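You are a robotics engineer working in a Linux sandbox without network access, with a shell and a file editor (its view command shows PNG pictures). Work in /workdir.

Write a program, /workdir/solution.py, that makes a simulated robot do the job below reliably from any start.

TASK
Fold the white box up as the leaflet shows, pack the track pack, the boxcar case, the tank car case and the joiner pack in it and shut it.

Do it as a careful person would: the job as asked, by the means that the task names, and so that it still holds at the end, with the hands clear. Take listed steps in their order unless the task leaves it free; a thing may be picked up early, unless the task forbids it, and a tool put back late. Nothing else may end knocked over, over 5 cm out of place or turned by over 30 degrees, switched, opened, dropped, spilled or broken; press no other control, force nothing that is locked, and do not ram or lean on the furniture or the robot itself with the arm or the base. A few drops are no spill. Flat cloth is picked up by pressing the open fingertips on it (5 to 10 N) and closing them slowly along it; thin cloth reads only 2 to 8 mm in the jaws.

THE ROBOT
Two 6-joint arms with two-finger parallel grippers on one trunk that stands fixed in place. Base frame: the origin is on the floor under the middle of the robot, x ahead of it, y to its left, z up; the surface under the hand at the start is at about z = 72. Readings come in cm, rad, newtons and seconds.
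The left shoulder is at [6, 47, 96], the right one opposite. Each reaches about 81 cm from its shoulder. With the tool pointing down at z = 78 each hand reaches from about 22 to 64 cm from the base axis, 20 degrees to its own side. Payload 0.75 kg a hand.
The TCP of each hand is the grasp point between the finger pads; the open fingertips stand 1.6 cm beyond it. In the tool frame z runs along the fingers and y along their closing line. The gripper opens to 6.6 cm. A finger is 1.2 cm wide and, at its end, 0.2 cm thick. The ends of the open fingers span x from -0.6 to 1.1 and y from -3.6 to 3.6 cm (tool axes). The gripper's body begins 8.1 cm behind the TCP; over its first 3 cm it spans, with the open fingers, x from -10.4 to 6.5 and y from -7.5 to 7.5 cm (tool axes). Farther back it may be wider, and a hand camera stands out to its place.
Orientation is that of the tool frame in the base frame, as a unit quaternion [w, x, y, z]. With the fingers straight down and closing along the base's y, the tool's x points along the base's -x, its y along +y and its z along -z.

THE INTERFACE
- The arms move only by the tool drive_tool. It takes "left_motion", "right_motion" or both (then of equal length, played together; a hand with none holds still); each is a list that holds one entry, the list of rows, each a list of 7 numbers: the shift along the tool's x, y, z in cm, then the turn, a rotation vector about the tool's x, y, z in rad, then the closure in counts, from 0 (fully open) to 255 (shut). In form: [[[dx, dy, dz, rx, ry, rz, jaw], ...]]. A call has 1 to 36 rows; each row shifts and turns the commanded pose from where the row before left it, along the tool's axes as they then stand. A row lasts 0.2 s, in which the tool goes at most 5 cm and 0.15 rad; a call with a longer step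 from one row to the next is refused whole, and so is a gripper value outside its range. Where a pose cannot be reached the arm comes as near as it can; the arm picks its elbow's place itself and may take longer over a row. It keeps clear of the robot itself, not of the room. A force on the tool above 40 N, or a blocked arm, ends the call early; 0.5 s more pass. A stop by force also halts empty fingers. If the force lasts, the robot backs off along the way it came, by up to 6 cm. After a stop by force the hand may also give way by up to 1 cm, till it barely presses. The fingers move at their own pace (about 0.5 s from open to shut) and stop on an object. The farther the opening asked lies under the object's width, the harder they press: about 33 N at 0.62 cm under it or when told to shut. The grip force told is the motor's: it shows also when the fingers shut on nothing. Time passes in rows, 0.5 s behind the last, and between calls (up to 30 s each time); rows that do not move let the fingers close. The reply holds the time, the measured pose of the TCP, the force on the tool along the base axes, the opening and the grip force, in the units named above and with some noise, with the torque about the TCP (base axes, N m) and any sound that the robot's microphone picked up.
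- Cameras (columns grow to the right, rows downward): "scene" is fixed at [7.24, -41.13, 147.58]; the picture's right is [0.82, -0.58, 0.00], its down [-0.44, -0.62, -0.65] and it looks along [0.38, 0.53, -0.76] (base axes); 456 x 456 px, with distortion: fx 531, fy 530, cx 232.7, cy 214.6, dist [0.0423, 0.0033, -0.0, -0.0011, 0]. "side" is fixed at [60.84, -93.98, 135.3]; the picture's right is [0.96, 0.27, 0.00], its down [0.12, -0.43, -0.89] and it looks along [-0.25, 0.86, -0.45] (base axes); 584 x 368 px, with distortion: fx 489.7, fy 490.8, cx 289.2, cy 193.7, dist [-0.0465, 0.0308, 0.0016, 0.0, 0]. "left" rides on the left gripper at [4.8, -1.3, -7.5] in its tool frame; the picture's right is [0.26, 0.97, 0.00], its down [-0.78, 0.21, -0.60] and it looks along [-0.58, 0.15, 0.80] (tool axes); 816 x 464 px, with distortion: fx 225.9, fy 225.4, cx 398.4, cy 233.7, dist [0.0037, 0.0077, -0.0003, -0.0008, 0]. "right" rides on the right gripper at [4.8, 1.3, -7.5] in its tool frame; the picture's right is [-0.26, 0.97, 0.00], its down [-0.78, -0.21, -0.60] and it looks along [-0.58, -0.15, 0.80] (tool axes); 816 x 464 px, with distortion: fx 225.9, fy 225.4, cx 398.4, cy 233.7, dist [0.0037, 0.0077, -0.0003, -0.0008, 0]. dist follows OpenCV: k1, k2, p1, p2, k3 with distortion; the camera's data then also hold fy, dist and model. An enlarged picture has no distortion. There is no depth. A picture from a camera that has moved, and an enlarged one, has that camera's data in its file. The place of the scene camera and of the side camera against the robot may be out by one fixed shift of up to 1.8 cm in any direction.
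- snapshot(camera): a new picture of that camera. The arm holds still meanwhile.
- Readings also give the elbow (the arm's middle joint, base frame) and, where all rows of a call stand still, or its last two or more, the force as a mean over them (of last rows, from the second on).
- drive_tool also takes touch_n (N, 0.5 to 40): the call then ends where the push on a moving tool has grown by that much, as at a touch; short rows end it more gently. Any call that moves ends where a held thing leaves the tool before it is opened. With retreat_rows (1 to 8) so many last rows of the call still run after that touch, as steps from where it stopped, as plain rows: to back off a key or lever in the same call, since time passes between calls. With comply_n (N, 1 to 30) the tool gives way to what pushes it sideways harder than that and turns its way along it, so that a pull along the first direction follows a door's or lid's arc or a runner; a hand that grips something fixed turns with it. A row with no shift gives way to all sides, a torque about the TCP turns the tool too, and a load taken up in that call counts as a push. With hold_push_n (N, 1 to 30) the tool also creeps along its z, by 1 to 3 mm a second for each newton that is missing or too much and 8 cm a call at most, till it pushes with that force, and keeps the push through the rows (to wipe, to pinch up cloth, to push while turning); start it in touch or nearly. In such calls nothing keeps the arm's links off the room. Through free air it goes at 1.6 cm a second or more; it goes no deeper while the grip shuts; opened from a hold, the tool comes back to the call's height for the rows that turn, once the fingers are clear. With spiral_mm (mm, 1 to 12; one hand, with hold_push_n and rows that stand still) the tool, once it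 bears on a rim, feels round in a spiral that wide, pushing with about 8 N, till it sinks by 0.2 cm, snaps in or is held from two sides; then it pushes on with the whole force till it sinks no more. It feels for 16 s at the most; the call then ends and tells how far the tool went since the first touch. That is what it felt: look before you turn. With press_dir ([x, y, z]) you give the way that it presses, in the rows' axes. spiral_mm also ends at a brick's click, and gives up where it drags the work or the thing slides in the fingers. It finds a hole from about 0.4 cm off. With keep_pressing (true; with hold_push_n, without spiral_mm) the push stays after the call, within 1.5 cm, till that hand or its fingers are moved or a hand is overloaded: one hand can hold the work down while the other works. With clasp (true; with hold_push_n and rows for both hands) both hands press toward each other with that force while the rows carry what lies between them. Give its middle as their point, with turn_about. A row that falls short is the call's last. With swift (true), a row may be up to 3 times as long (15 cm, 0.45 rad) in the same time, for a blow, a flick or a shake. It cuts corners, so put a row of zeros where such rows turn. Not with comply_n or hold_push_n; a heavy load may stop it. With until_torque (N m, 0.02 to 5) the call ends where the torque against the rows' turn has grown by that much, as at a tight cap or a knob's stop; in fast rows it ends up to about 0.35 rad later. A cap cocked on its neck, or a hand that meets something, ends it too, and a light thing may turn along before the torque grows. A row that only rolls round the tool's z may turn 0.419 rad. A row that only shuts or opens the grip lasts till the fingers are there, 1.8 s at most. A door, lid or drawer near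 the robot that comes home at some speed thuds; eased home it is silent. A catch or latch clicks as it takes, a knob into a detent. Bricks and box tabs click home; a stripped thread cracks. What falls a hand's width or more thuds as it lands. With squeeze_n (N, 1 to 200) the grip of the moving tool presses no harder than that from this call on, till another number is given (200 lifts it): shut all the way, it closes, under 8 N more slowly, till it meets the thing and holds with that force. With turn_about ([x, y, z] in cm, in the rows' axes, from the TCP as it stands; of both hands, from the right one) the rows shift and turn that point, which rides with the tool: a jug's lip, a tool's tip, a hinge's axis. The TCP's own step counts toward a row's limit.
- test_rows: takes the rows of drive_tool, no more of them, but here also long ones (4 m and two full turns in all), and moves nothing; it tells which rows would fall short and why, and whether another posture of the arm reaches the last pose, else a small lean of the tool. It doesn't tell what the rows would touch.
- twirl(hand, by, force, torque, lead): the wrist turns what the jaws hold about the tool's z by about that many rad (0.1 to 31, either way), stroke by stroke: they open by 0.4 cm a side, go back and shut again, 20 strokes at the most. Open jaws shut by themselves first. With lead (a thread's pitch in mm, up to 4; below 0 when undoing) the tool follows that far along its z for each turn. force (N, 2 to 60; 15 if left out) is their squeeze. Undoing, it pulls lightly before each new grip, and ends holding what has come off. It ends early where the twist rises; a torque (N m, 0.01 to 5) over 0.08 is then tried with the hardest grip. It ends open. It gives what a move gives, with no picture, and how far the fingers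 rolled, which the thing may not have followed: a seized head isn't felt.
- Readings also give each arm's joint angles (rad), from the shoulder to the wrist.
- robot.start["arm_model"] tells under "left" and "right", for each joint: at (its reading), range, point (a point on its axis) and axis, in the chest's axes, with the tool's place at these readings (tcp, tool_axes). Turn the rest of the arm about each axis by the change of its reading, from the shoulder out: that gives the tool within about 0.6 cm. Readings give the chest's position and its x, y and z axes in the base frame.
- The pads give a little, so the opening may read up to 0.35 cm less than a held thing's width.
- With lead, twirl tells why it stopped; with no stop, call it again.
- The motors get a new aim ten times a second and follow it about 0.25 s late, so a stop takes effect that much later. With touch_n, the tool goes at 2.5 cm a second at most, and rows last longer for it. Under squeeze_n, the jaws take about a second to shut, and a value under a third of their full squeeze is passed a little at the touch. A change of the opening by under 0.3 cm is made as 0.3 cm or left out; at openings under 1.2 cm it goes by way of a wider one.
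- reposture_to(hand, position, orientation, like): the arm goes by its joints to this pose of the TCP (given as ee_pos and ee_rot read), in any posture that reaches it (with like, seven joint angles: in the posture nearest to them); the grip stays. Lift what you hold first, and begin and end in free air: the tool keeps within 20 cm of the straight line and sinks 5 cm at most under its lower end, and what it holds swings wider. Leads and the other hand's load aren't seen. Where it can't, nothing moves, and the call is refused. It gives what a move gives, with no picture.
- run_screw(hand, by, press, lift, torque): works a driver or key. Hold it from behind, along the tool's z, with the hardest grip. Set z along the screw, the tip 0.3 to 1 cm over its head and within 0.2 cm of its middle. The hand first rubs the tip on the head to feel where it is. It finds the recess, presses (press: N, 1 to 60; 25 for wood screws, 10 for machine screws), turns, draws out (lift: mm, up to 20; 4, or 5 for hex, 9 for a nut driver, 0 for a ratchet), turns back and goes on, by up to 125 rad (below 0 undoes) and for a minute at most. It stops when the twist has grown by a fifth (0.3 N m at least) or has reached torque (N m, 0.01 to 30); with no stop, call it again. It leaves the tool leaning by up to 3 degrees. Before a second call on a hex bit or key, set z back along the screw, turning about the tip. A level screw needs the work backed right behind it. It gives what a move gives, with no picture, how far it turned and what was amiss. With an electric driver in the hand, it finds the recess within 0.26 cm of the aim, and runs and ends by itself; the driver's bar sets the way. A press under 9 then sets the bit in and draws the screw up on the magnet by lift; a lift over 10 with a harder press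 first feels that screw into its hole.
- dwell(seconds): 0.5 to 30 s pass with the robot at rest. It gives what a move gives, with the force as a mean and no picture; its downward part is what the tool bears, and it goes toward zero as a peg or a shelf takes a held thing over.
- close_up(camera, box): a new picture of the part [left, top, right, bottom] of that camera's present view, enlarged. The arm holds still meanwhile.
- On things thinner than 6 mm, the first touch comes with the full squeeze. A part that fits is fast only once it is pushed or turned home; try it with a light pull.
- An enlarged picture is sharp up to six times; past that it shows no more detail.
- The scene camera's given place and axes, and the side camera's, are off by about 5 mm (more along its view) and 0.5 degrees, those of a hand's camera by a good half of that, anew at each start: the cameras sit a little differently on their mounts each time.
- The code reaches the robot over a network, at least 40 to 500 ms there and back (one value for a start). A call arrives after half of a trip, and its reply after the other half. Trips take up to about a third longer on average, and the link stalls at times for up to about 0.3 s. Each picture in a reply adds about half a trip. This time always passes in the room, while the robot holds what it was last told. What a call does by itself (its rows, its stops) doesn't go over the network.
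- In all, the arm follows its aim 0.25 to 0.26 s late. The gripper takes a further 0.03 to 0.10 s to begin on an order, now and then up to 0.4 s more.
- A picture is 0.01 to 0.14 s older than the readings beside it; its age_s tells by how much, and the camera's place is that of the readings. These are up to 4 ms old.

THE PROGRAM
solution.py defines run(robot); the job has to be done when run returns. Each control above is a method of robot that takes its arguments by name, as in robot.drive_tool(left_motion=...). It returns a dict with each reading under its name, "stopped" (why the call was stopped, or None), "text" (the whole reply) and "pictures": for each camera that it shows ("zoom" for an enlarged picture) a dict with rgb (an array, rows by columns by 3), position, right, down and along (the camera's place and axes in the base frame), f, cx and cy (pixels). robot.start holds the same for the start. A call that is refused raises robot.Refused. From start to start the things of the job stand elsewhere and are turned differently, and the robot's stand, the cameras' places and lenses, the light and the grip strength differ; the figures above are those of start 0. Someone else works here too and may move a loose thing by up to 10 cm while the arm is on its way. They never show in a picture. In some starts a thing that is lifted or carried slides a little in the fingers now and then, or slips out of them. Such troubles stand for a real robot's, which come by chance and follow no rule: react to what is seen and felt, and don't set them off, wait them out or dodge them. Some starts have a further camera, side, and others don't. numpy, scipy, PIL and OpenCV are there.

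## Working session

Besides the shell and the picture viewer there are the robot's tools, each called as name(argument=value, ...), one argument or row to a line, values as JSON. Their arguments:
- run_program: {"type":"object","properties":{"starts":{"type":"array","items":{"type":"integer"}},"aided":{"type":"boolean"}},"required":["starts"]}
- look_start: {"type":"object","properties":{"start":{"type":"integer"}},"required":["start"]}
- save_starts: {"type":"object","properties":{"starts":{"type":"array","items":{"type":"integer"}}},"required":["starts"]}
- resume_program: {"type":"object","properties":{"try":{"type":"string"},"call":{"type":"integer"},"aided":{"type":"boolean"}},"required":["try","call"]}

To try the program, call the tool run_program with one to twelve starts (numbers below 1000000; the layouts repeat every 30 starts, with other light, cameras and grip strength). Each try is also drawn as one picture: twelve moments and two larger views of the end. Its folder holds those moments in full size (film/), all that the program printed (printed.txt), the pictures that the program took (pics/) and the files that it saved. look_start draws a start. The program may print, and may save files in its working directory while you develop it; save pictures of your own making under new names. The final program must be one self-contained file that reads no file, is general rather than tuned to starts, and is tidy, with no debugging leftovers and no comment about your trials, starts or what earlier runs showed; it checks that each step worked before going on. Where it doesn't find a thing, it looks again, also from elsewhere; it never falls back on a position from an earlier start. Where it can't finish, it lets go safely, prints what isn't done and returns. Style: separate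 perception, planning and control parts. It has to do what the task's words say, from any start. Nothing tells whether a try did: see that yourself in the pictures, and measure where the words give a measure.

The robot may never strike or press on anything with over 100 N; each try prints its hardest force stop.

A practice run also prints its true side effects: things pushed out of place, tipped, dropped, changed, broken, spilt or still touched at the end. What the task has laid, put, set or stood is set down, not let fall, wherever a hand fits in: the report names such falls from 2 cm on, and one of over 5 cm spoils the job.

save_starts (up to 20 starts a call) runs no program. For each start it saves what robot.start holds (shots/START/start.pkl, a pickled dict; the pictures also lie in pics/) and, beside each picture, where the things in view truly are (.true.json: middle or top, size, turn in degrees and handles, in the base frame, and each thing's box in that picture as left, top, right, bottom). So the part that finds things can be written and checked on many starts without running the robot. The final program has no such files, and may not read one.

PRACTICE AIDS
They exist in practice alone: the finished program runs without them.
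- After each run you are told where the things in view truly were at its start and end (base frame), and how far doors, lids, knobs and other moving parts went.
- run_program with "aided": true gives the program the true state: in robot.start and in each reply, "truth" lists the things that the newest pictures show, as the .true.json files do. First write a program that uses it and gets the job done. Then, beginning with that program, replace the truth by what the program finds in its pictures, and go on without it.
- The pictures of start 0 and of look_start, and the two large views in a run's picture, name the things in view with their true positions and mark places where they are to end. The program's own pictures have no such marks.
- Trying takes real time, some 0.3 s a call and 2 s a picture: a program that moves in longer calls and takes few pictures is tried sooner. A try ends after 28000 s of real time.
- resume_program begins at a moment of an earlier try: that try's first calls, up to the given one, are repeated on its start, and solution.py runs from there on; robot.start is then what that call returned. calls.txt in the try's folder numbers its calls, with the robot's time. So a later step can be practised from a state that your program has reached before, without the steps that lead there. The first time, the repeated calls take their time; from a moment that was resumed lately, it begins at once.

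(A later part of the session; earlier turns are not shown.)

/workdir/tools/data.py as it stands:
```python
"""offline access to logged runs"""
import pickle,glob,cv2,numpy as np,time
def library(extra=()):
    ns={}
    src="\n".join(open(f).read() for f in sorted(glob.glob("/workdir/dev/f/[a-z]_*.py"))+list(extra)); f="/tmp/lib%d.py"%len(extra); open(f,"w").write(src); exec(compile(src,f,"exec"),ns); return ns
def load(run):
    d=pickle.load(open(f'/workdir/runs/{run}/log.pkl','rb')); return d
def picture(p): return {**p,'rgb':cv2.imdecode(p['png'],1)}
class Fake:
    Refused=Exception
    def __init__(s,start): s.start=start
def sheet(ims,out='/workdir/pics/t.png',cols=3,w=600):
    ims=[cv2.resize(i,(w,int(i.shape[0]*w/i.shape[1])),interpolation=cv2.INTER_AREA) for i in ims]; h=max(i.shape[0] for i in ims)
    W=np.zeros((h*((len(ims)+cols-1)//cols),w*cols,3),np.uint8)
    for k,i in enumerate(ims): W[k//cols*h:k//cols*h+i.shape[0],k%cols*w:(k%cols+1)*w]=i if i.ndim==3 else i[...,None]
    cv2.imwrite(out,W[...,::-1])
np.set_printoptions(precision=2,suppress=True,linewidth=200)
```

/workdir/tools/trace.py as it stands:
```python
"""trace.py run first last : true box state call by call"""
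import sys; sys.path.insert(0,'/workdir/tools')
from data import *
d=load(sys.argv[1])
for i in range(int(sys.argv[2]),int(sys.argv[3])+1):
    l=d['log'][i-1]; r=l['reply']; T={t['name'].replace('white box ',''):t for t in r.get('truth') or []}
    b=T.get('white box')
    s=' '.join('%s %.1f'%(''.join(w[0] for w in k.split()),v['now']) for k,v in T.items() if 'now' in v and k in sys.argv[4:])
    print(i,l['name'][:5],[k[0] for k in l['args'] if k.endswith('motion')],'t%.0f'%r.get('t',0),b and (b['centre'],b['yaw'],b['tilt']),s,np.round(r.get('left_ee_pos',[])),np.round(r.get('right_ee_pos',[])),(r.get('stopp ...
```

```bash
cd /workdir; cat dev/f/d_control.py; sed -n 308,432p dev/f/e_job.py
```

```text
# ======================================================================================================================
# Control
# ======================================================================================================================

FRICTION = np.array([4.5, 10, 7, 3, 3, 5]) * 1e-3
STIFFNESS = np.array([80.0, 270, 240, 30, 80, 20])
STILL = {}


class Arm:
    """Moves one hand through goals, making up for joint offsets, sag, friction and give.

    A goal is a dict with any of: p and R (pose) or q (joint angles), w (opening), F (force to exert).
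    """

    def __init__(self, rig, name):
        self.rig, self.name = rig, name
        self.nominal = Kinematics(rig.reply['arm_model'][name], np.round(rig.reply['chest position']) - TABLE)
        self.eye = Eye(self.nominal, rig.reply['pictures'][name], *self.reading())
        self.w, self.adrift = OPEN, True
        self.sync()

    @property
    def kin(self):
        return self.eye.kin

    def reading(self):
        R = Rotation.from_quat(np.roll(self.rig.reply[self.name + '_ee_rot'], -1)).as_matrix()
        return np.array(self.rig.reply[self.name + '_ee_pos']) - TABLE + TIP * R[:, 2], R

    def joints(self):
        return self.nominal.inverse(*self.reading())

    def pose(self):
        return self.kin.forward(self.joints())

    @property
    def width(self):
        return self.rig.reply[self.name + '_grip_width']

    def sync(self):
        """Takes the measured pose as the one aimed at, as the robot does after a stop."""
        self.q, self.command = self.joints(), self.reading()
        self.p, self.R = self.pose()
        self.F, self.lead, self.bias = np.zeros(3), np.zeros(6), np.zeros(6)

    def anchor(self):
        """Rises a little with an absolute command, from which the rows' steps count."""
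        self.sync()
        q = self.solve(self.p + Z, self.R)
        tip, R = self.aim(q, self.F)
        self.rig.call('reposture_to', hand=self.name, position=(tip - TIP * R[:, 2] + TABLE).tolist(),
                      orientation=np.roll(Rotation.from_matrix(R).as_quat(), 1).tolist(),
                      like=list(self.rig.reply[self.name + '_joint angles']))
        self.q, self.p, self.command, self.adrift = q, self.p + Z, (tip, R), False

    def solve(self, p, R):
        q = self.kin.inverse(p, R)
        if self.kin.margin(q) < -0.03:
            raise Trouble(f'the {self.name} hand cannot reach {np.round(p, 1)}')
        return q

    def aim(self, q, force):
        """The pose to command so that the joints truly come to `q` while the fingertips exert `force`."""
        p, R, points, axes = self.kin.chain(q)
        upper, fore, hand = unit(points[2] - points[1]), unit(points[3] - points[2]), R[:, 2]
        levers = np.array([0 * hand, 18 * upper + 6 * fore + 3 * hand, 11 * fore + hand, 7 * hand, 6 * hand, 0 * hand])
        sag = (np.cross(levers, -Z) * axes).sum(1) * 1e-3
        give = np.cross(axes, p - points) @ force / 100 / STIFFNESS
        return self.nominal.forward(q - sag + give + self.lead + self.bias)

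    def row_count(self, goal, step, swing):
        if 'q' in goal:
            change = np.abs(goal['q'] - self.q)
            return max(change[:3].sum() * 60 / step, change[3:].sum() / swing / 1.5)
        return max(np.linalg.norm(goal.get('p', self.p) - self.p) / step,
                   np.linalg.norm(rotvec(self.R.T @ goal.get('R', self.R))) / swing,
                   np.linalg.norm(goal.get('F', self.F) - self.F) / 10)

    def aims(self, goal, count):
        """The commanded poses and openings that lead to a goal in `count` even steps."""
        p, R = self.kin.forward(goal['q']) if 'q' in goal else (goal.get('p', self.p), goal.get('R', self.R))
        w, force, twist = goal.get('w', self.w), goal.get('F', self.F), rotvec(self.R.T @ R)
        start, aims = self.q, []
        for t in np.arange(1, count + 1) / count:
            if 'q' in goal:
                q = start + (goal['q'] - start) * t
            else:
                q = self.solve(self.p + (p - self.p) * t, self.R @ rotation(twist * t))
            if np.abs(q - self.q).max() > 1:
                raise Trouble(f'the {self.name} wrist would have to flip')
            self.lead, self.q = np.clip(self.lead + 3 * (q - self.q), -FRICTION, FRICTION), q
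            aims.append((*self.aim(q, self.F + (force - self.F) * t), self.w + (w - self.w) * t))
        self.p, self.R, self.w, self.F = p, R, w, force
        return aims

    def encode(self, aims):
        rows = []
        for p, R, w in aims:
            (p0, R0), self.command = self.command, (p, R)
            shift = R0.T @ (p - TIP * R[:, 2] - p0 + TIP * R0[:, 2])
            rows.append(np.r_[shift, rotvec(R0.T @ R), np.clip(255 * (1 - w / OPEN), 0, 255)].tolist())
        return [rows]

    def go(self, *goals, **options):
        self.rig.play(*[{self: goal} for goal in goals], **options)

    def settle(self, rounds=2, tolerance=0.1):
        """Works off what the joints' friction has left of the way."""
        for _ in range(rounds):
            if np.linalg.norm(self.pose()[0] - self.p) < tolerance:
                return
            error = self.q - self.joints()
            lead = np.sign(error) * FRICTION
            off = np.abs(error) > 1e-3 * np.array([1, 1, 1, 2, 2, 4])
            gain = np.where(np.abs(lead - self.lead) < 0.5 * FRICTION, 0.9, 0.4)
            self.bias, self.lead = self.bias + off * gain * error, np.where(off, lead, self.lead)
            self.go(STILL)

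    def bear(self, low, high):
        """Changes the downward push, if it has to, so that it reads between `low` and `high`."""
        felt = self.rig.reply[self.name + '_force'][2]
        if not low <= felt <= high:
            self.go(dict(F=self.F + (felt - np.clip(felt, low + 2, high - 2)) * Z))

    def land(self, goal, push):
        """Comes down on something and presses on it."""
        self.go(lifted(goal, 1.4), STILL)
        self.settle()
        self.go(dict(goal, F=-push * Z), step=0.7)

    def let_go(self, distance, w=2.5):
        self.go(dict(w=w), STILL, dict(p=self.p - distance * self.R[:, 2], F=0 * Z), step=1.5)

    def travel(self, goals):
        self.bias = np.zeros(6)
        self.go(*goals, STILL, STILL, step=4, swing=0.13)

    def hand(self):
        return self.p + hand_points(self.w) @ self.R.T

    def look(self):
        return View(self.rig.call('snapshot', camera=self.name)['pictures'][self.name], self.eye, self.width)


class Rig:
    """Both arms, and the line to the robot."""

    def __init__(self, robot):
        self.robot, self.reply = robot, robot.start
        self.left, self.right = self.arms = Arm(self, 'left'), Arm(self, 'right')
        self.clicks = 0

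    def call(self, name, **arguments):
        try:
            reply = getattr(self.robot, name)(**arguments)
        except self.robot.Refused as refusal:
            raise Trouble(str(refusal)) from None
        if 't' in reply:
            self.reply = reply
            self.clicks += ''.join(re.findall('heard.*', reply['text'])).count('click')
        return reply

    def wait(self, seconds):
        self.call('dwell', seconds=seconds)

    def play(self, *stages, step=3.0, swing=0.1, **options):
        """Plays stages, each a dict of arm to goal, with at most `step` cm and `swing` rad a row."""
        aims = {arm: [] for arm in self.arms if any(arm in stage for stage in stages)}
        before = {arm: dict(vars(arm)) for arm in aims}
        try:
            for stage in stages:
                rows = max(arm.row_count(stage.get(arm, STILL), step, swing) for arm in aims)
                count = max(1, int(np.ceil(rows - 1e-6)))
                for arm in aims:
                    aims[arm] += arm.aims(stage.get(arm, STILL), count)
        except Trouble:
            for arm in aims:
                vars(arm).update(before[arm])
            raise
        self.send(aims, options)

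    def send(self, aims, options):
        while any(aims.values()):
            aims = self.split(aims)
            reply = self.call('drive_tool', **{arm.name + '_motion': arm.encode(aims[arm][:36]) for arm in aims},
                              **options)
            done = 36
            if reply['stopped'] and 'left the tool' in reply['stopped']:
                done = min(int(re.search(r'row (\d+)', reply['stopped'])[1]), max(map(len, aims.values())) - 1)
                for arm in self.arms:
                    arm.command = arm.reading()
            elif reply['stopped'] or 'out of reach' in reply['text']:
                for arm in self.arms:
                    arm.sync()
                    arm.adrift = True
                raise Trouble(reply['stopped'] or 'a pose was out of reach')
            aims = {arm: rest[done:] for arm, rest in aims.items()}

    @staticmethod
    def split(aims):
        """Cuts steps that are too long for one row."""
        rows, last = {arm: [] for arm in aims}, {arm: arm.command for arm in aims}
        for targets in zip(*aims.values()):
            moves = {arm: (p - last[arm][0], rotvec(last[arm][1].T @ R), w) for arm, (p, R, w) in zip(aims, targets)}
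            count = 1 + int(max(max(np.linalg.norm(d) / 4.6, np.linalg.norm(r) / 0.145) for d, r, _ in moves.values()))
            for arm, (shift, twist, w) in moves.items():
                p, R = last[arm]
                rows[arm] += [(p + shift * t, R @ rotation(twist * t), w) for t in np.arange(1, count + 1) / count]
                last[arm] = rows[arm][-1][:2]
        return rows


            arm.go(*folds, STILL, STILL, squeeze_n=200)
            self.rig.wait(hold)
            arm.go(*folds[::-2])
            top = limit
        back = [roll for roll in steps(tilt, start, 5) if roll + lead(roll) > self.springback(top) + 12] or [tilt]
        arm.go(dict(F=0.5 * arm.F), *map(gripping, back), *way.release(inside, back[-1], span(back[-1]) + 0.7))
        return self.springback(top)

    def unhand(self, way):
        """After a stop, frees the jaws from a flap without pulling at it."""
        arm, roll = way.arm, self.stance(way)[1]
        inner = arm.pose()[0] - turn(way.axis, roll) @ way.out * arm.width / 2
        inside, z = way.out @ (way.crease - inner), max(inner[2], 0) + 0.25
        opening = [dict(way.pose(inside, roll, w, z), w=w) for w in steps(arm.width, OPEN, 0.5)]
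        arm.go(dict(way.pose(inside, roll, arm.width, z), F=0 * Z), *opening, way.pose(inside, 2, OPEN, z),
               way.pose(inside, 2, OPEN, z + 2))

    def raise_flap(self, name, least, limit, hold=0, then=()):
        """Bends a flap again and again, till it stays up at `least` or more. The flaps in `then` come next."""
        rest, stalls = -np.inf, 0
        for _ in range(14):
            rest, stalls = self.box[name], stalls + (self.box[name] < rest + 3)
            if rest >= least:
                return
            way = self.arrange(self.ways.straddles(name), wishes=[self.ways.straddles(later) for later in then])
            self.park(self.other(way.arm))
            self.approach(way.arm, dict(way.aim(self.box).pose(1, 0, OPEN, 7), w=OPEN))
            way.aim(self.box)
            self.expect({}, {name: FLAPS[name]})
            try:
                if rest < 4.5:
                    expected = 6 * any(self.lift_edge(way) for _ in range(2))
                else:
                    further = (least + 5 - rest) * (rest > 78)
                    expected = self.rock(way, rest, limit + further, hold, 0.75 if stalls % 2 else 0.45)
            except Trouble:
                self.unhand(way)
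                raise
            ears = [{ear: (-45, 12)} for ear in PANELS if PANELS[ear][0] == name and expected > 70]
            self.expect({name: expected}, {name: (max(-3, rest - 15), expected + 24)}, *ears)
            self.observe(way.arm)
        raise Trouble(f'the {name} does not stay up')


class Folding(Creasing):
    """Folds the ears in and the front wall over them."""

    def twist(self, way, top):
        """Swings an ear to `top` and keeps it there a while, with the box pinned to the table."""
        arm, pin, rest = way.arm, way.pin, self.box[way.name]
        self.approach(arm, dict(way.pose(self.box, rest, 7.5), w=3.0))
        box = self.box
        arm.settle()
        arm.go(way.pose(box, rest), step=1)
        self.travel(pin.arm, lifted(pin.pose(box), 1.5))
        pin.arm.settle()
        pin.arm.go(dict(pin.pose(box), F=-10 * Z), step=0.7)
        self.expect({way.name: 90}, {way.name: FLAPS[way.name]})
        arm.go(dict(w=0), STILL, squeeze_n=200)
        arm.go(*[way.pose(box, angle) for angle in steps(rest, top, 7.5)], STILL, STILL, swing=0.14)
        self.rig.wait(4)
        arm.go(*[way.pose(box, angle) for angle in steps(top, 92, 7.5)], dict(w=2.5), STILL, way.pose(box, 92, 7.5),
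               swing=0.14)
        pin.arm.go(dict(F=0 * Z), lifted(pin.pose(box), 5))
        self.park(pin.arm)

    def fold_ears(self):
        ears = [self.ways.twists(side, end) for side in (1, -1) for end in (-1, 1)]
        for k, ways in enumerate(ears):
            tries = 0
            while not 85 - self.attempt < (rest := self.box[ways[0].name]) < 99 + self.attempt:
                if (tries := tries + 1) > 3:
                    raise Trouble(f'the {ways[0].name} does not stay in')
                self.park(self.right)
                way = self.arrange(ways, wishes=ears[k + 1:k + 3])
                self.twist(way, 80 if rest > 95 else 154 + 4 * tries)
                self.observe(way.arm)

    def latch(self, way, box):
        """Squeezes the doubled wall and drags its inner half down, till both tabs have clicked into their slots."""
        arm = way.arm
        arm.settle(3)
        for w, z in (1.8, 1.6), (1.3, 1.3), (0.95, 1.0), (0.6, 0.7):
            arm.go(way.jaws(box, w, z), STILL, STILL, step=0.3)
        arm.go(dict(w=0), STILL, STILL)
        for squeeze in 12, 20, 200, 12, 20, 200:
            arm.go(dict(w=1.0), STILL, way.jaws(box, 1.0, 2.0), STILL, STILL, step=0.5)
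            arm.go(dict(w=0), STILL, STILL, squeeze_n=squeeze)
            arm.go(dict(p=arm.p - Z, F=-15 * Z), STILL, STILL, dict(F=0 * Z), step=0.3)
            if self.rig.clicks >= 2:
                return

    def latched(self):
        """Whether the front wall stands, and its tabs were heard or it has been pressed home time and again."""
        return self.box['front wall'] > 80 and (self.rig.clicks >= 2 or self.attempt >= 3)

    def fold_front(self):
        if self.latched():
            return
        shut = {'front wall': 90, 'wall top': 90, 'inner wall': 90}
        end = self.room.site(self.box.but(shut), [self.ways.curls(False)], self.ways.movers(self.box))
        pinch = self.room.choose(self.ways.curls(False), self.box.moved(end)).pinch
        self.arrange(self.ways.curls(True, [pinch]), near=end)
        way = self.room.choose(self.ways.curls(False, [pinch]), self.box.moved(end))
        self.park(self.right)
        self.pinch(pinch)
        start = self.box
        self.left.go(pinch.pose(start, roll=way.TILT), STILL, STILL, step=1, swing=0.05)
        self.left.settle()
        self.travel(self.right, way.pose(start, way.UNDER[0]))
        self.right.settle()
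        self.right.go(way.pose(start, way.UNDER[1]), STILL, STILL, step=0.7)
        self.right.settle()
        path = [(start.moved(start.place + (end - start.place) * key[0]), key) for key in way.RISE + way.OVER]
        self.box = start.moved(end)
        self.expect(shut, {'front wall': (0, 105)}, {'wall top': (0, 105), 'inner wall': (0, 105)})
        self.rig.play(*[{self.left: pinch.pose(box), self.right: way.pose(box, key)} for box, key in path],
                      STILL, STILL, step=0.7, swing=0.06)
        self.latch(way, self.box)
        if self.rig.clicks >= 2:
            self.expect({}, {'front wall': (30, 105)})
        self.right.let_go(9)
        self.left.let_go(5)
        self.park(self.right)
        self.observe(self.left)
```

```bash
cd /workdir; OMP_NUM_THREADS=1 python3 tools/trace.py 068_start119 700 905 "back wall" lid 2>&1 | cut -c1-150 | grep -v snaps | awk '/bw/' | head -90
```

```text
701 drive ['l'] t1990 ([31.2, 14.7, 72.1], 4.0, 0) bw 38.4 [41. 11. 82.] [ 28. -36.  99.] 
703 drive ['l'] t1991 ([31.2, 14.7, 72.1], 4.0, 0) bw 38.4 [41. 11. 81.] [ 28. -36.  99.] 
704 drive ['l'] t1992 ([31.2, 14.7, 72.1], 4.0, 0) bw 38.4 [41. 11. 81.] [ 28. -36.  99.] 
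705 drive ['l'] t1994 ([31.2, 14.7, 72.1], 4.0, 0) bw 38.4 [41. 11. 77.] [ 28. -36.  99.] 
706 drive ['l'] t1996 ([31.3, 14.7, 72.1], 4.0, 0) bw 38.1 [41. 11. 77.] [ 28. -36.  99.] 
707 drive ['l'] t1998 ([31.5, 14.3, 72.3], 7.0, 0) bw 38.1 [41. 11. 77.] [ 28. -36.  99.] 
708 drive ['l'] t1999 ([31.6, 14.3, 72.2], 7.0, 0) bw 38.1 [41. 11. 77.] [ 28. -36.  99.] 
709 drive ['l'] t2000 ([31.4, 14.5, 72.3], 7.0, 1) bw 38.1 [41. 11. 77.] [ 28. -36.  99.] 
710 drive ['l'] t2002 ([31.4, 14.5, 72.1], 7.0, 0) bw 36.5 [41. 11. 81.] [ 28. -36.  99.] 
714 drive ['l'] t2016 ([31.4, 14.5, 72.1], 7.0, 0) bw 36.5 [30.  8. 90.] [ 28. -36.  99.] 
716 drive ['l'] t2025 ([31.4, 14.5, 72.1], 7.0, 0) l 7.9 bw 36.5 [32. 44. 99.] [ 28. -36.  99.] 
717 drive ['l'] t2027 ([31.4, 14.5, 72.1], 7.0, 0) l 7.9 bw 36.5 [29. 47. 99.] [ 28. -36.  99.] 
770 drive ['r'] t2137 ([31.4, 14.5, 72.1], 7.0, 0) bw 36.5 [29. 47. 99.] [28. 12. 85.] 
771 drive ['r'] t2139 ([31.4, 14.5, 72.1], 7.0, 0) bw 36.5 [29. 47. 99.] [27. 12. 81.] 
772 drive ['r'] t2140 ([31.4, 14.5, 72.1], 7.0, 0) bw 36.5 [29. 47. 99.] [27. 12. 81.] 
773 drive ['r'] t2141 ([31.4, 14.5, 72.1], 7.0, 0) bw 36.5 [29. 47. 99.] [27. 13. 82.] 
774 drive ['r'] t2143 ([31.4, 14.5, 72.1], 7.0, 0) bw 36.5 [29. 47. 99.] [27. 13. 76.] 
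775 drive ['r'] t2144 ([31.4, 14.5, 72.1], 7.0, 0) bw 36.5 [29. 47. 99.] [27. 13. 76.] 
776 drive ['r'] t2145 ([31.4, 14.5, 72.1], 7.0, 0) bw 36.5 [29. 47. 99.] [27. 13. 75.] 
777 drive ['r'] t2146 ([31.4, 14.7, 72.1], 7.0, 0) bw 36.5 [29. 47. 99.] [27. 13. 75.] 
778 drive ['r'] t2148 ([30.9, 14.4, 72.1], 6.0, 0) bw 34.6 [29. 47. 99.] [27. 13. 75.] 
779 drive ['r'] t2150 ([30.9, 14.4, 72.1], 6.0, 0) bw 32.2 [29. 47. 99.] [27. 11. 83.] 
781 drive ['r'] t2154 ([30.9, 14.4, 72.1], 6.0, 0) l 6.3 bw 28.2 [29. 47. 99.] [ 25.  18. 103.] 
802 drive ['r'] t2198 ([30.9, 14.4, 72.1], 6.0, 0) bw 10.3 [29. 47. 99.] [32. 11. 85.] 
803 drive ['r'] t2199 ([30.9, 14.4, 72.1], 6.0, 0) bw 10.3 [29. 47. 99.] [32. 11. 82.] 
804 drive ['r'] t2200 ([30.9, 14.4, 72.1], 6.0, 0) bw 10.3 [29. 47. 99.] [32. 11. 81.] 
805 drive ['r'] t2201 ([30.9, 14.4, 72.1], 6.0, 0) bw 10.3 [29. 47. 99.] [32. 11. 81.] 
806 drive ['r'] t2204 ([30.9, 14.4, 72.1], 6.0, 0) bw 10.3 [29. 47. 99.] [32. 11. 76.] 
807 drive ['r'] t2204 ([30.9, 14.4, 72.1], 6.0, 0) bw 10.3 [29. 47. 99.] [32. 11. 75.] 
808 drive ['r'] t2206 ([30.9, 14.4, 72.1], 6.0, 0) bw 10.2 [29. 47. 99.] [32. 11. 75.] 
809 drive ['r'] t2207 ([30.9, 14.4, 72.1], 6.0, 0) bw 10.3 [29. 47. 99.] [32. 11. 75.] 
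810 drive ['r'] t2209 ([30.8, 14.3, 72.1], 5.0, 0) bw 10.2 [29. 47. 99.] [32. 11. 75.] 
811 drive ['r'] t2211 ([30.6, 13.8, 72.1], 5.0, 0) bw 9.3 [29. 47. 99.] [32.  9. 83.] 
815 drive ['r'] t2221 ([30.6, 13.8, 72.1], 5.0, 0) l 5.7 bw 9.3 [29. 47. 99.] [ 25.  18. 104.] 
845 drive ['r'] t2297 ([30.6, 13.8, 72.1], 5.0, 0) l 5.7 bw 9.3 [29. 47. 99.] [ 28. -36.  99.] 
846 drive ['l'] t2305 ([30.6, 13.8, 72.1], 5.0, 0) bw 9.3 [48. 12. 91.] [ 28. -36.  99.] 
859 drive ['l'] t2332 ([30.6, 13.8, 72.1], 5.0, 0) bw 9.3 [37. 11. 85.] [ 28. -36.  99.] 
860 drive ['l'] t2334 ([30.6, 13.8, 72.1], 5.0, 0) bw 9.3 [36. 12. 85.] [ 28. -36.  99.] 
861 drive ['l'] t2335 ([30.6, 13.8, 72.1], 5.0, 0) bw 9.3 [36. 12. 81.] [ 28. -36.  99.] 
862 drive ['l'] t2336 ([30.6, 13.8, 72.1], 5.0, 0) bw 9.3 [36. 12. 81.] [ 28. -36.  99.] 
863 drive ['l'] t2338 ([31.4, 13.8, 72.1], 6.0, 0) bw 10.0 [36. 12. 75.] [ 28. -36.  99.] 
864 drive ['l'] t2339 ([31.5, 13.8, 72.1], 5.0, 0) bw 10.0 [36. 12. 75.] [ 28. -36.  99.] 
865 drive ['l'] t2340 ([31.5, 13.8, 72.1], 5.0, 0) bw 10.0 [36. 12. 75.] [ 28. -36.  99.] 
866 drive ['l'] t2342 ([31.5, 13.8, 72.1], 5.0, 0) bw 10.0 [36. 12. 75.] [ 28. -36.  99.] 
867 drive ['l'] t2344 ([32.2, 13.8, 72.1], 5.0, 0) bw 10.0 [36. 12. 75.] [ 28. -36.  99.] 
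868 drive ['l'] t2346 ([32.2, 13.8, 72.1], 5.0, 0) bw 10.0 [36. 14. 82.] [ 28. -36.  99.] 
870 drive ['l'] t2353 ([32.2, 13.8, 72.1], 5.0, 0) l 5.5 bw 10.0 [24. 38. 97.] [ 28. -36.  99.] 
872 drive ['l'] t2358 ([32.2, 13.8, 72.1], 5.0, 0) bw 10.0 l 5.5 [ 23.  20. 104.] [ 28. -36.  99.] 
874 drive ['l'] t2364 ([32.2, 13.8, 72.1], 5.0, 0) l 5.5 bw 10.0 [29. 47. 99.] [ 28. -36.  99.] 
879 drive ['r'] t2384 ([32.2, 13.8, 72.1], 5.0, 0) l 5.5 bw 10.0 [29. 47. 99.] [ 28. -36.  99.] 
880 drive ['l'] t2392 ([32.2, 13.8, 72.1], 5.0, 0) bw 10.0 [41. 12. 90.] [ 28. -36.  99.] 
893 drive ['l'] t2414 ([32.2, 13.8, 72.1], 5.0, 0) bw 10.0 [34. 18. 85.] [ 28. -36.  99.] 
894 drive ['l'] t2416 ([32.2, 13.8, 72.1], 5.0, 0) bw 10.0 [34. 18. 82.] [ 28. -36.  99.] 
895 drive ['l'] t2417 ([32.2, 13.8, 72.1], 5.0, 0) bw 10.0 [34. 18. 82.] [ 28. -36.  99.] 
896 drive ['l'] t2418 ([32.2, 13.8, 72.1], 5.0, 0) bw 10.0 [34. 18. 81.] [ 28. -36.  99.] 
897 drive ['l'] t2420 ([32.2, 13.8, 72.1], 5.0, 0) bw 10.0 [34. 18. 75.] [ 28. -36.  99.] 
898 drive ['l'] t2421 ([32.2, 13.8, 72.1], 5.0, 0) bw 10.0 [34. 18. 75.] [ 28. -36.  99.] 
899 drive ['l'] t2422 ([32.2, 13.8, 72.1], 5.0, 0) bw 10.0 [34. 18. 75.] [ 28. -36.  99.] 
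900 drive ['l'] t2423 ([32.2, 13.8, 72.1], 5.0, 0) bw 10.0 [35. 18. 75.] [ 28. -36.  99.] 
901 drive ['l'] t2426 ([32.2, 13.8, 72.1], 5.0, 0) bw 10.0 [35. 18. 75.] [ 28. -36.  99.] 
902 drive ['l'] t2429 ([32.2, 13.8, 72.1], 5.0, 0) bw 10.0 [34. 17. 83.] [ 28. -36.  99.] 
904 drive ['l'] t2432 ([32.2, 13.8, 72.1], 5.0, 0) bw 10.0 [42. 13. 90.] [ 28. -36.  99.] 
```

```bash
cd /workdir; cut -c1-200 runs/068_start114/diag.txt | grep -v "spot \(trac\|boxc\|tank\|join\)" | sed -n 1,200p | tail -n 75
```

```text
#1017 t2584 obs 45 l 4 cpu10  x 42.7(+0.1) y -2.2(+0.1) yaw -9.4(+0.7) bw 83.9(-0.1) l 60.0(+0.2) {'lf': (34, 47)} 
#1017 t2584 TROUBLE Trouble('the lid does not stay shut') ['shut:2454']
#1017 t2584 afresh
#1022 t2598 obs 46 l 2 cpu0  x 42.7(+0.1) y -2.2(+0.1) yaw -9.4(+1.2) {'lf': (34, 48)} 
#1022 t2598 == shut the lid 1
#1026 likeness 0.25
#1034 t2634 obs 47 r 4 cpu2  x 42.7(+0.0) y -2.2(-0.1) yaw -9.4(+0.9) {'lf': (34, 40)} 
#1035 t2642 app looked again
#1051 t2679 tuck tilt 0 2.3
#1088 t2779 obs 48 l 6 cpu27  x 42.8(+0.0) y -2.2(+0.0) yaw -9.4(+0.5) bw 84.2(-1.1) l 61.5(+1.2)  
#1088 t2779 TROUBLE Trouble('the lid does not stay shut') ['shut:2454']
#1088 t2779 afresh
#1093 t2795 obs 49 l 2 cpu1  x 42.8(+0.0) y -2.2(+0.0) yaw -9.4(+0.5)  
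#1093 t2795 == shut the lid 2
#1097 likeness 0.25
#1101 t2821 obs 50 r 2 cpu1  x 42.8(+0.0) y -2.2(-0.3) yaw -9.4(+0.5)  
#1102 t2827 app looked again
#1118 t2864 tuck tilt 0 2.2
#1143 t2923 obs 51 l 2 cpu2  x 42.8(+0.2) y -2.4(+0.1) yaw -9.4(+0.2) bw 84.2(-1.2) l 61.5(+1.2) {'rlw': (90, 95), 'lf': (32, 36)} 
#1143 t2923 TROUBLE Trouble('the lid does not stay shut') ['shut:2454']
#1143 t2923 afresh
#1147 t2930 obs 52 l 2 cpu0  x 42.8(+0.1) y -2.4(-0.0) yaw -9.4(-0.1) {'rlw': (90, 95)} 
#1147 t2930 == shut the lid 3
#1151 likeness 0.25
#1155 t2956 obs 53 r 2 cpu1  x 42.8(+0.1) y -2.4(-0.3) yaw -9.4(+0.4) {'rlw': (90, 96), 'lf': (32, 36)} 
#1156 t2962 app looked again
#1170 t2998 tuck tilt 0 2.1
#1201 t3072 obs 54 l 4 cpu12  x 42.9(+0.1) y -2.5(+0.1) yaw -10.4(+0.7) bw 84.2(-0.8) l 61.5(+0.9) {'rlw': (90, 96)} 
#1201 t3072 TROUBLE Trouble('the lid does not stay shut') ['shut:2454']
#1201 t3072 afresh
#1206 t3088 obs 55 l 2 cpu1  x 42.9(+0.2) y -2.5(+0.1) yaw -10.4(+1.2) {'rlw': (90, 96)} 
#1206 t3088 == shut the lid 4
#1210 likeness 0.25
#1214 t3112 obs 56 r 2 cpu1  x 42.9(+0.2) y -2.5(-0.2) yaw -10.4(+0.9) {'rlw': (90, 96), 'llw': (97, 102)} 
#1215 t3118 app looked again
#1230 t3154 tuck tilt 0 2.0
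#1263 t3255 obs 57 l 6 cpu48  x 43.0(+0.1) y -2.6(+0.1) yaw -10.4(+0.8) bw 84.2(-0.6) l 61.5(+0.8) {'rlw': (90, 97), 'llw': (97, 103)} 
#1263 t3255 TROUBLE Trouble('the lid does not stay shut') ['shut:2454']
#1263 t3255 afresh
#1267 t3286 obs 58 l 2 cpu1  x 43.0(+0.1) y -2.6(+0.1) yaw -10.4(+0.8) {'rlw': (90, 98), 'llw': (97, 103)} 
#1267 t3286 == shut the lid 5
#1271 likeness 0.25
#1275 t3312 obs 59 r 2 cpu1  x 43.0(+0.1) y -2.6(-0.2) yaw -10.4(+0.8) {'rlw': (90, 98), 'llw': (97, 103)} 
#1276 t3318 app looked again
#1292 t3356 tuck tilt 0 1.9
#1324 t3454 obs 60 l 6 cpu36 BAD x 42.9(+0.3) y -2.7(+1.7) yaw -9.4(+0.1) bw 84.4(+16.3) l 62.2(-16.2) {'rlw': (90, 99), 'fw': (90, 71), 'llw': (97, 103)} 
#1324 t3454 TROUBLE Trouble('the lid does not stay shut') ['shut:2454']
#1324 t3454 afresh
#1333 t3490 obs 61 l 4 cpu7 BAD x 42.9(+0.3) y -2.7(+1.5) yaw -9.4(+0.1) {'ls': (89, 125), 'rlw': (90, 100), 'fw': (90, 73), 'bw': (84, 99), 'llw': (97, 103), 'l': (62, 48)} 
#1333 t3490 == shut the lid 6
#1337 likeness 0.25
#1345 t3529 obs 62 r 4 cpu5 BAD x 42.9(+0.3) y -2.7(+1.3) yaw -9.4(+0.1) {'ls': (89, 125), 'rlw': (90, 100), 'fw': (90, 71), 'lf': (30, 35), 'bw': (84, 98), 'llw': (97, 104), 'l': (62, 49)} 
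#1346 t3537 app looked again
#1362 t3575 tuck tilt 0 2.5
#1394 t3650 obs 63 l 4 cpu12  x 43.0(+0.1) y -1.5(-0.3) yaw -9.4(+0.1) bw 84.4(-6.1) l 62.2(+6.1) {'ls': (89, 125), 'rlw': (90, 100), 'fw': (90, 72), 'llw': (97, 104)} 
#1394 t3650 TROUBLE Trouble('the lid does not stay shut') ['shut:2454']
#1394 t3650 afresh
#1398 t3662 obs 64 l 2 cpu1  x 43.0(+0.1) y -1.5(-0.3) yaw -9.4(+0.5) {'ls': (89, 125), 'rlw': (90, 101), 'fw': (90, 75), 'bw': (84, 78), 'llw': (97, 104), 'l': (62, 69)} 
#1398 t3662 == shut the lid 7
#1402 likeness 0.17
#1406 t3688 obs 65 r 2 cpu1 BAD x 43.0(+0.1) y -1.5(-0.6) yaw -9.4(+0.4) {'ls': (89, 126), 'rlw': (90, 101), 'fw': (90, 94), 'bw': (84, 78), 'llw': (97, 104), 'l': (62, 69)} 
#1407 t3694 app looked again
#1421 t3729 tuck tilt 0 2.3
#1454 t3836 obs 66 l 6 cpu34  x 43.1(+0.1) y -2.3(+0.2) yaw -10.4(+0.9) bw 84.4(-0.5) l 62.1(+0.7) {'ls': (89, 125), 'rlw': (90, 102), 'fw': (90, 94), 'llw': (97, 105)} 
#1454 t3836 TROUBLE Trouble('the lid does not stay shut') ['shut:2454']
#1454 t3836 afresh
#1458 t3853 obs 67 l 2 cpu1  x 43.1(+0.1) y -2.3(+0.1) yaw -10.4(+1.1) {'ls': (89, 125), 'rlw': (90, 102), 'llw': (97, 106)} 
#1458 t3853 == shut the lid 8
#1462 likeness 0.10
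#1466 t3877 obs 68 r 2 cpu0  x 43.1(+0.1) y -2.3(-0.1) yaw -10.4(+0.9) {'ls': (89, 125), 'rlw': (90, 102), 'fw': (90, 94), 'llw': (97, 106)} 
#1467 t3882 app looked again
#1481 t3918 tuck tilt 0 2.1
#1518 t4031 obs 69 l 6 cpu39  x 43.1(+0.1) y -2.7(+0.2) yaw -10.4(+0.8) bw 84.4(-0.6) l 62.2(+0.5) {'ls': (89, 125), 'rlw': (90, 103), 'fw': (90, 94), 'llw': (97, 107)} 
#1518 t4031 TROUBLE Trouble('the lid does not stay shut') ['shut:2454']
#1519 t4048 END ['shut the lid']
```

```bash
cd /workdir; cut -c1-200 runs/068_start114/diag.txt | grep -v "spot \(trac\|boxc\|tank\|join\)" | sed -n 1,200p | head -n 100 | tail -n 45; grep -h "bw " runs/06[5-8]_start*/diag.txt | grep -v "bw 8" | cut -c1-140 | head -50
```

```text
#666 t1806 lift llw l 3 1 True
#671 t1815 obs 30 l 2 cpu1  x 44.7(-0.0) y 4.1(+0.2) yaw -0.4(-0.0) llw 11.0(-2.3)  
#686 t1851 obs 31 l 2 cpu1  x 45.2(+0.1) y 3.8(+0.1) yaw -1.4(+0.3) llw 29.6(+0.6)  
#702 t1886 obs 32 l 2 cpu1  x 45.3(+0.1) y 3.8(+0.0) yaw -1.4(+0.2) llw 40.2(+1.5)  
#717 t1914 obs 33 l 2 cpu1  x 45.7(-0.1) y 3.6(+0.1) yaw -1.4(-0.1) llw 74.0(+0.9)  
#734 t1953 obs 34 l 2 cpu1  x 45.9(+0.1) y 3.5(+0.0) yaw -1.4(+0.1) llw 98.0(-1.1)  
#734 t1953 == fold the tuck flap 
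#749 t1981 lift lf l -5 1 True
#753 t1991 obs 35 l 2 cpu1  x 46.0(+0.1) y 3.2(+0.0) yaw -1.4(+0.0) lf 2.0(+0.2)  
#768 t2020 lift lf l -5 1 True
#772 t2030 obs 36 l 2 cpu1  x 45.6(+0.2) y 2.0(+0.1) yaw -3.4(+0.9) lf 11.2(-0.7)  
#788 t2066 obs 37 l 2 cpu1  x 45.6(+0.1) y 1.3(+0.0) yaw -3.4(+0.7) lf 27.0(-0.3)  
#802 t2099 obs 38 l 2 cpu1  x 45.6(+0.1) y 1.2(+0.1) yaw -3.4(+0.6) lf 50.0(+2.2)  
#802 t2099 == raise the back wall 
#802 t2099 shift [45.64  1.23 -2.81] [ 41.5  -2.  -10. ]
#816 t2139 obs 39 l 2 cpu1  x 41.6(+0.2) y -1.8(-0.0) yaw -10.4(+1.0)  
#843 t2235 obs 40 l 2 cpu2  x 41.8(+0.1) y -1.7(+0.0) yaw -10.4(+0.7) bw 38.3(-2.6) l 9.0(+2.7)  
#843 t2235 == pack the box 
#849 t2261 carry track pack right 0 0 2.1 2.0 [-5.  0.]
#876 t2306 obs 41 r 2 cpu0  x 41.8(+0.1) y -1.6(-0.2) yaw -10.4(+0.7)  
#880 t2314 carry boxcar case right 15 -15 0.4 0.4 [-0.15 -2.35]
#905 t2360 obs 42 r 2 cpu0  x 41.8(+0.0) y -1.6(-0.2) yaw -10.4(+0.7)  
#909 t2367 carry tank car case right 15 0 2.1 2.1 [ 5.   -2.36]
#936 t2411 obs 43 r 2 cpu0  x 42.3(+0.1) y -1.9(-0.2) yaw -8.4(-0.0) {'bw': (38, 33), 'l': (9, 13)} 
#940 t2419 carry joiner pack right 30 0 2.1 1.7 [2.4  5.15]
#967 t2463 obs 44 r 2 cpu1  x 42.3(+0.1) y -1.9(-0.2) yaw -8.4(-0.0) {'bw': (38, 33), 'l': (9, 14)} 
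#967 t2463 == shut the lid 
#985 t2508 tuck tilt 0 2.5
#1017 t2584 obs 45 l 4 cpu10  x 42.7(+0.1) y -2.2(+0.1) yaw -9.4(+0.7) bw 83.9(-0.1) l 60.0(+0.2) {'lf': (34, 47)} 
#1017 t2584 TROUBLE Trouble('the lid does not stay shut') ['shut:2454']
#1017 t2584 afresh
#1022 t2598 obs 46 l 2 cpu0  x 42.7(+0.1) y -2.2(+0.1) yaw -9.4(+1.2) {'lf': (34, 48)} 
#1022 t2598 == shut the lid 1
#1026 likeness 0.25
#1034 t2634 obs 47 r 4 cpu2  x 42.7(+0.0) y -2.2(-0.1) yaw -9.4(+0.9) {'lf': (34, 40)} 
#1035 t2642 app looked again
#1051 t2679 tuck tilt 0 2.3
#1088 t2779 obs 48 l 6 cpu27  x 42.8(+0.0) y -2.2(+0.0) yaw -9.4(+0.5) bw 84.2(-1.1) l 61.5(+1.2)  
#1088 t2779 TROUBLE Trouble('the lid does not stay shut') ['shut:2454']
#1088 t2779 afresh
#1093 t2795 obs 49 l 2 cpu1  x 42.8(+0.0) y -2.2(+0.0) yaw -9.4(+0.5)  
#1093 t2795 == shut the lid 2
#1097 likeness 0.25
#1101 t2821 obs 50 r 2 cpu1  x 42.8(+0.0) y -2.2(-0.3) yaw -9.4(+0.5)  
#1102 t2827 app looked again
#791 t2371 obs 42 l 2 cpu3  x 37.3(+0.1) y 12.2(-0.1) yaw 10.1(+0.1) bw 37.9(-1.7) l 7.4(+2.3)  
#715 t2486 obs 35 l 2 cpu3  x 40.0(+0.0) y 3.9(-0.1) yaw -10.7(+0.6) bw 38.7(-2.1) l 9.0(+2.1)  
#737 t2160 obs 38 l 2 cpu4  x 32.4(+0.0) y 12.1(-0.1) yaw 0.4(-0.1) bw 38.4(-3.9) l 9.4(+4.9)  
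#1059 t3090 obs 58 l 2 cpu4  x 38.7(-0.0) y 12.0(-0.3) yaw 5.7(+0.2) bw 38.5(-2.7) l 9.6(+3.0)  
#1321 t3956 obs 85 l 2 cpu3  x 32.7(+0.0) y 11.7(-0.2) yaw 0.1(+0.5) bw 38.4(-4.3) l 8.0(+4.7)  
#827 t2508 obs 43 l 2 cpu4  x 37.8(-0.1) y 12.8(-0.1) yaw 8.0(-0.1) bw 37.2(-2.7) l 8.8(+2.8)  
#660 t2375 obs 35 l 2 cpu3  x 40.2(+0.0) y 4.1(-0.1) yaw -10.0(-0.1) bw 38.7(-1.4) l 9.3(+1.5) {'ls': (90, 86)} 
#773 t2204 obs 35 l 2 cpu3  x 35.3(-0.0) y 12.2(-0.2) yaw 11.5(-0.5) bw 38.2(-5.7) l 7.1(+6.6)  
#961 t2584 obs 47 l 2 cpu2  x 33.6(-0.2) y 13.7(-0.1) yaw -10.3(-0.3) bw 39.0(-1.9) l 10.8(+1.7)  
#906 t2344 obs 42 l 2 cpu3  x 32.8(-0.0) y 8.5(-0.3) yaw 0.3(+0.1) bw 38.5(-3.9) l 8.6(+3.8) {'lbe': (90, 85)} 
#848 t2513 obs 40 l 2 cpu2  x 37.7(-0.1) y 10.8(+0.0) yaw 8.3(-0.9) bw 37.0(-2.2) l 8.1(+2.7)  
#809 t2224 obs 38 l 2 cpu3  x 40.2(+0.0) y 4.0(-0.2) yaw -10.6(+0.3) bw 38.4(-3.3) l 7.9(+3.3)  
#843 t2235 obs 40 l 2 cpu2  x 41.8(+0.1) y -1.7(+0.0) yaw -10.4(+0.7) bw 38.3(-2.6) l 9.0(+2.7)  
#749 t1928 obs 35 l 2 cpu2  x 40.2(-0.1) y 0.4(-0.2) yaw -9.9(-0.0) bw 38.1(-3.1) l 8.7(+3.0) {'lbe': (90, 85)} 
#700 t1973 obs 32 l 2 cpu2  x 31.2(+0.1) y 15.1(-0.2) yaw 4.1(+0.5) bw 38.4(-1.2) l 8.2(+1.2)  
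#930 t2501 obs 38 l 2 cpu3  x 32.1(+0.1) y 15.2(-0.2) yaw 5.1(+0.2) bw 9.9(-2.3) l 5.6(+2.3)  
#967 t2601 obs 40 l 2 cpu3  x 31.2(+0.2) y 15.6(-0.2) yaw 7.1(+0.1) bw 10.0(-3.3) l 5.7(+4.4)  
#1009 t2719 obs 43 l 2 cpu5 BAD x 31.4(+0.0) y 15.7(-0.2) yaw 7.1(+0.4) bw 10.0(-8.0) l 5.7(+11.3)  
#1048 t2830 obs 45 l 2 cpu2  x 31.3(+0.2) y 16.0(-0.1) yaw 7.1(+0.5) bw 10.0(-2.0) l 5.8(+1.3)  
#1087 t2945 obs 48 l 2 cpu3  x 31.4(+0.1) y 15.7(-0.1) yaw 7.1(+0.5) bw 9.9(-2.9) l 5.9(+2.0)  
#1128 t3069 obs 51 l 2 cpu3  x 31.4(+0.2) y 15.6(-0.1) yaw 6.1(+0.9) bw 10.0(-3.1) l 6.0(+2.3)  
#1164 t3171 obs 53 l 2 cpu3  x 31.2(+0.1) y 15.6(-0.1) yaw 7.1(+0.1) bw 10.4(-2.7) l 6.0(+4.6)  
#1195 t3258 obs 55 l 2 cpu5  x 31.4(+0.1) y 15.7(-0.1) yaw 6.1(+0.6) bw 10.5(-2.0) l 6.0(+2.3)  
#845 t2248 obs 39 l 2 cpu2  x 37.1(+0.0) y 4.2(-0.0) yaw -5.5(+0.7) bw 38.4(-2.2) l 9.1(+2.8)  
#792 t2077 obs 38 l 2 cpu2  x 34.1(+0.1) y 13.2(-0.2) yaw 10.5(-0.1) bw 38.4(-2.3) l 8.1(+1.9)  
```

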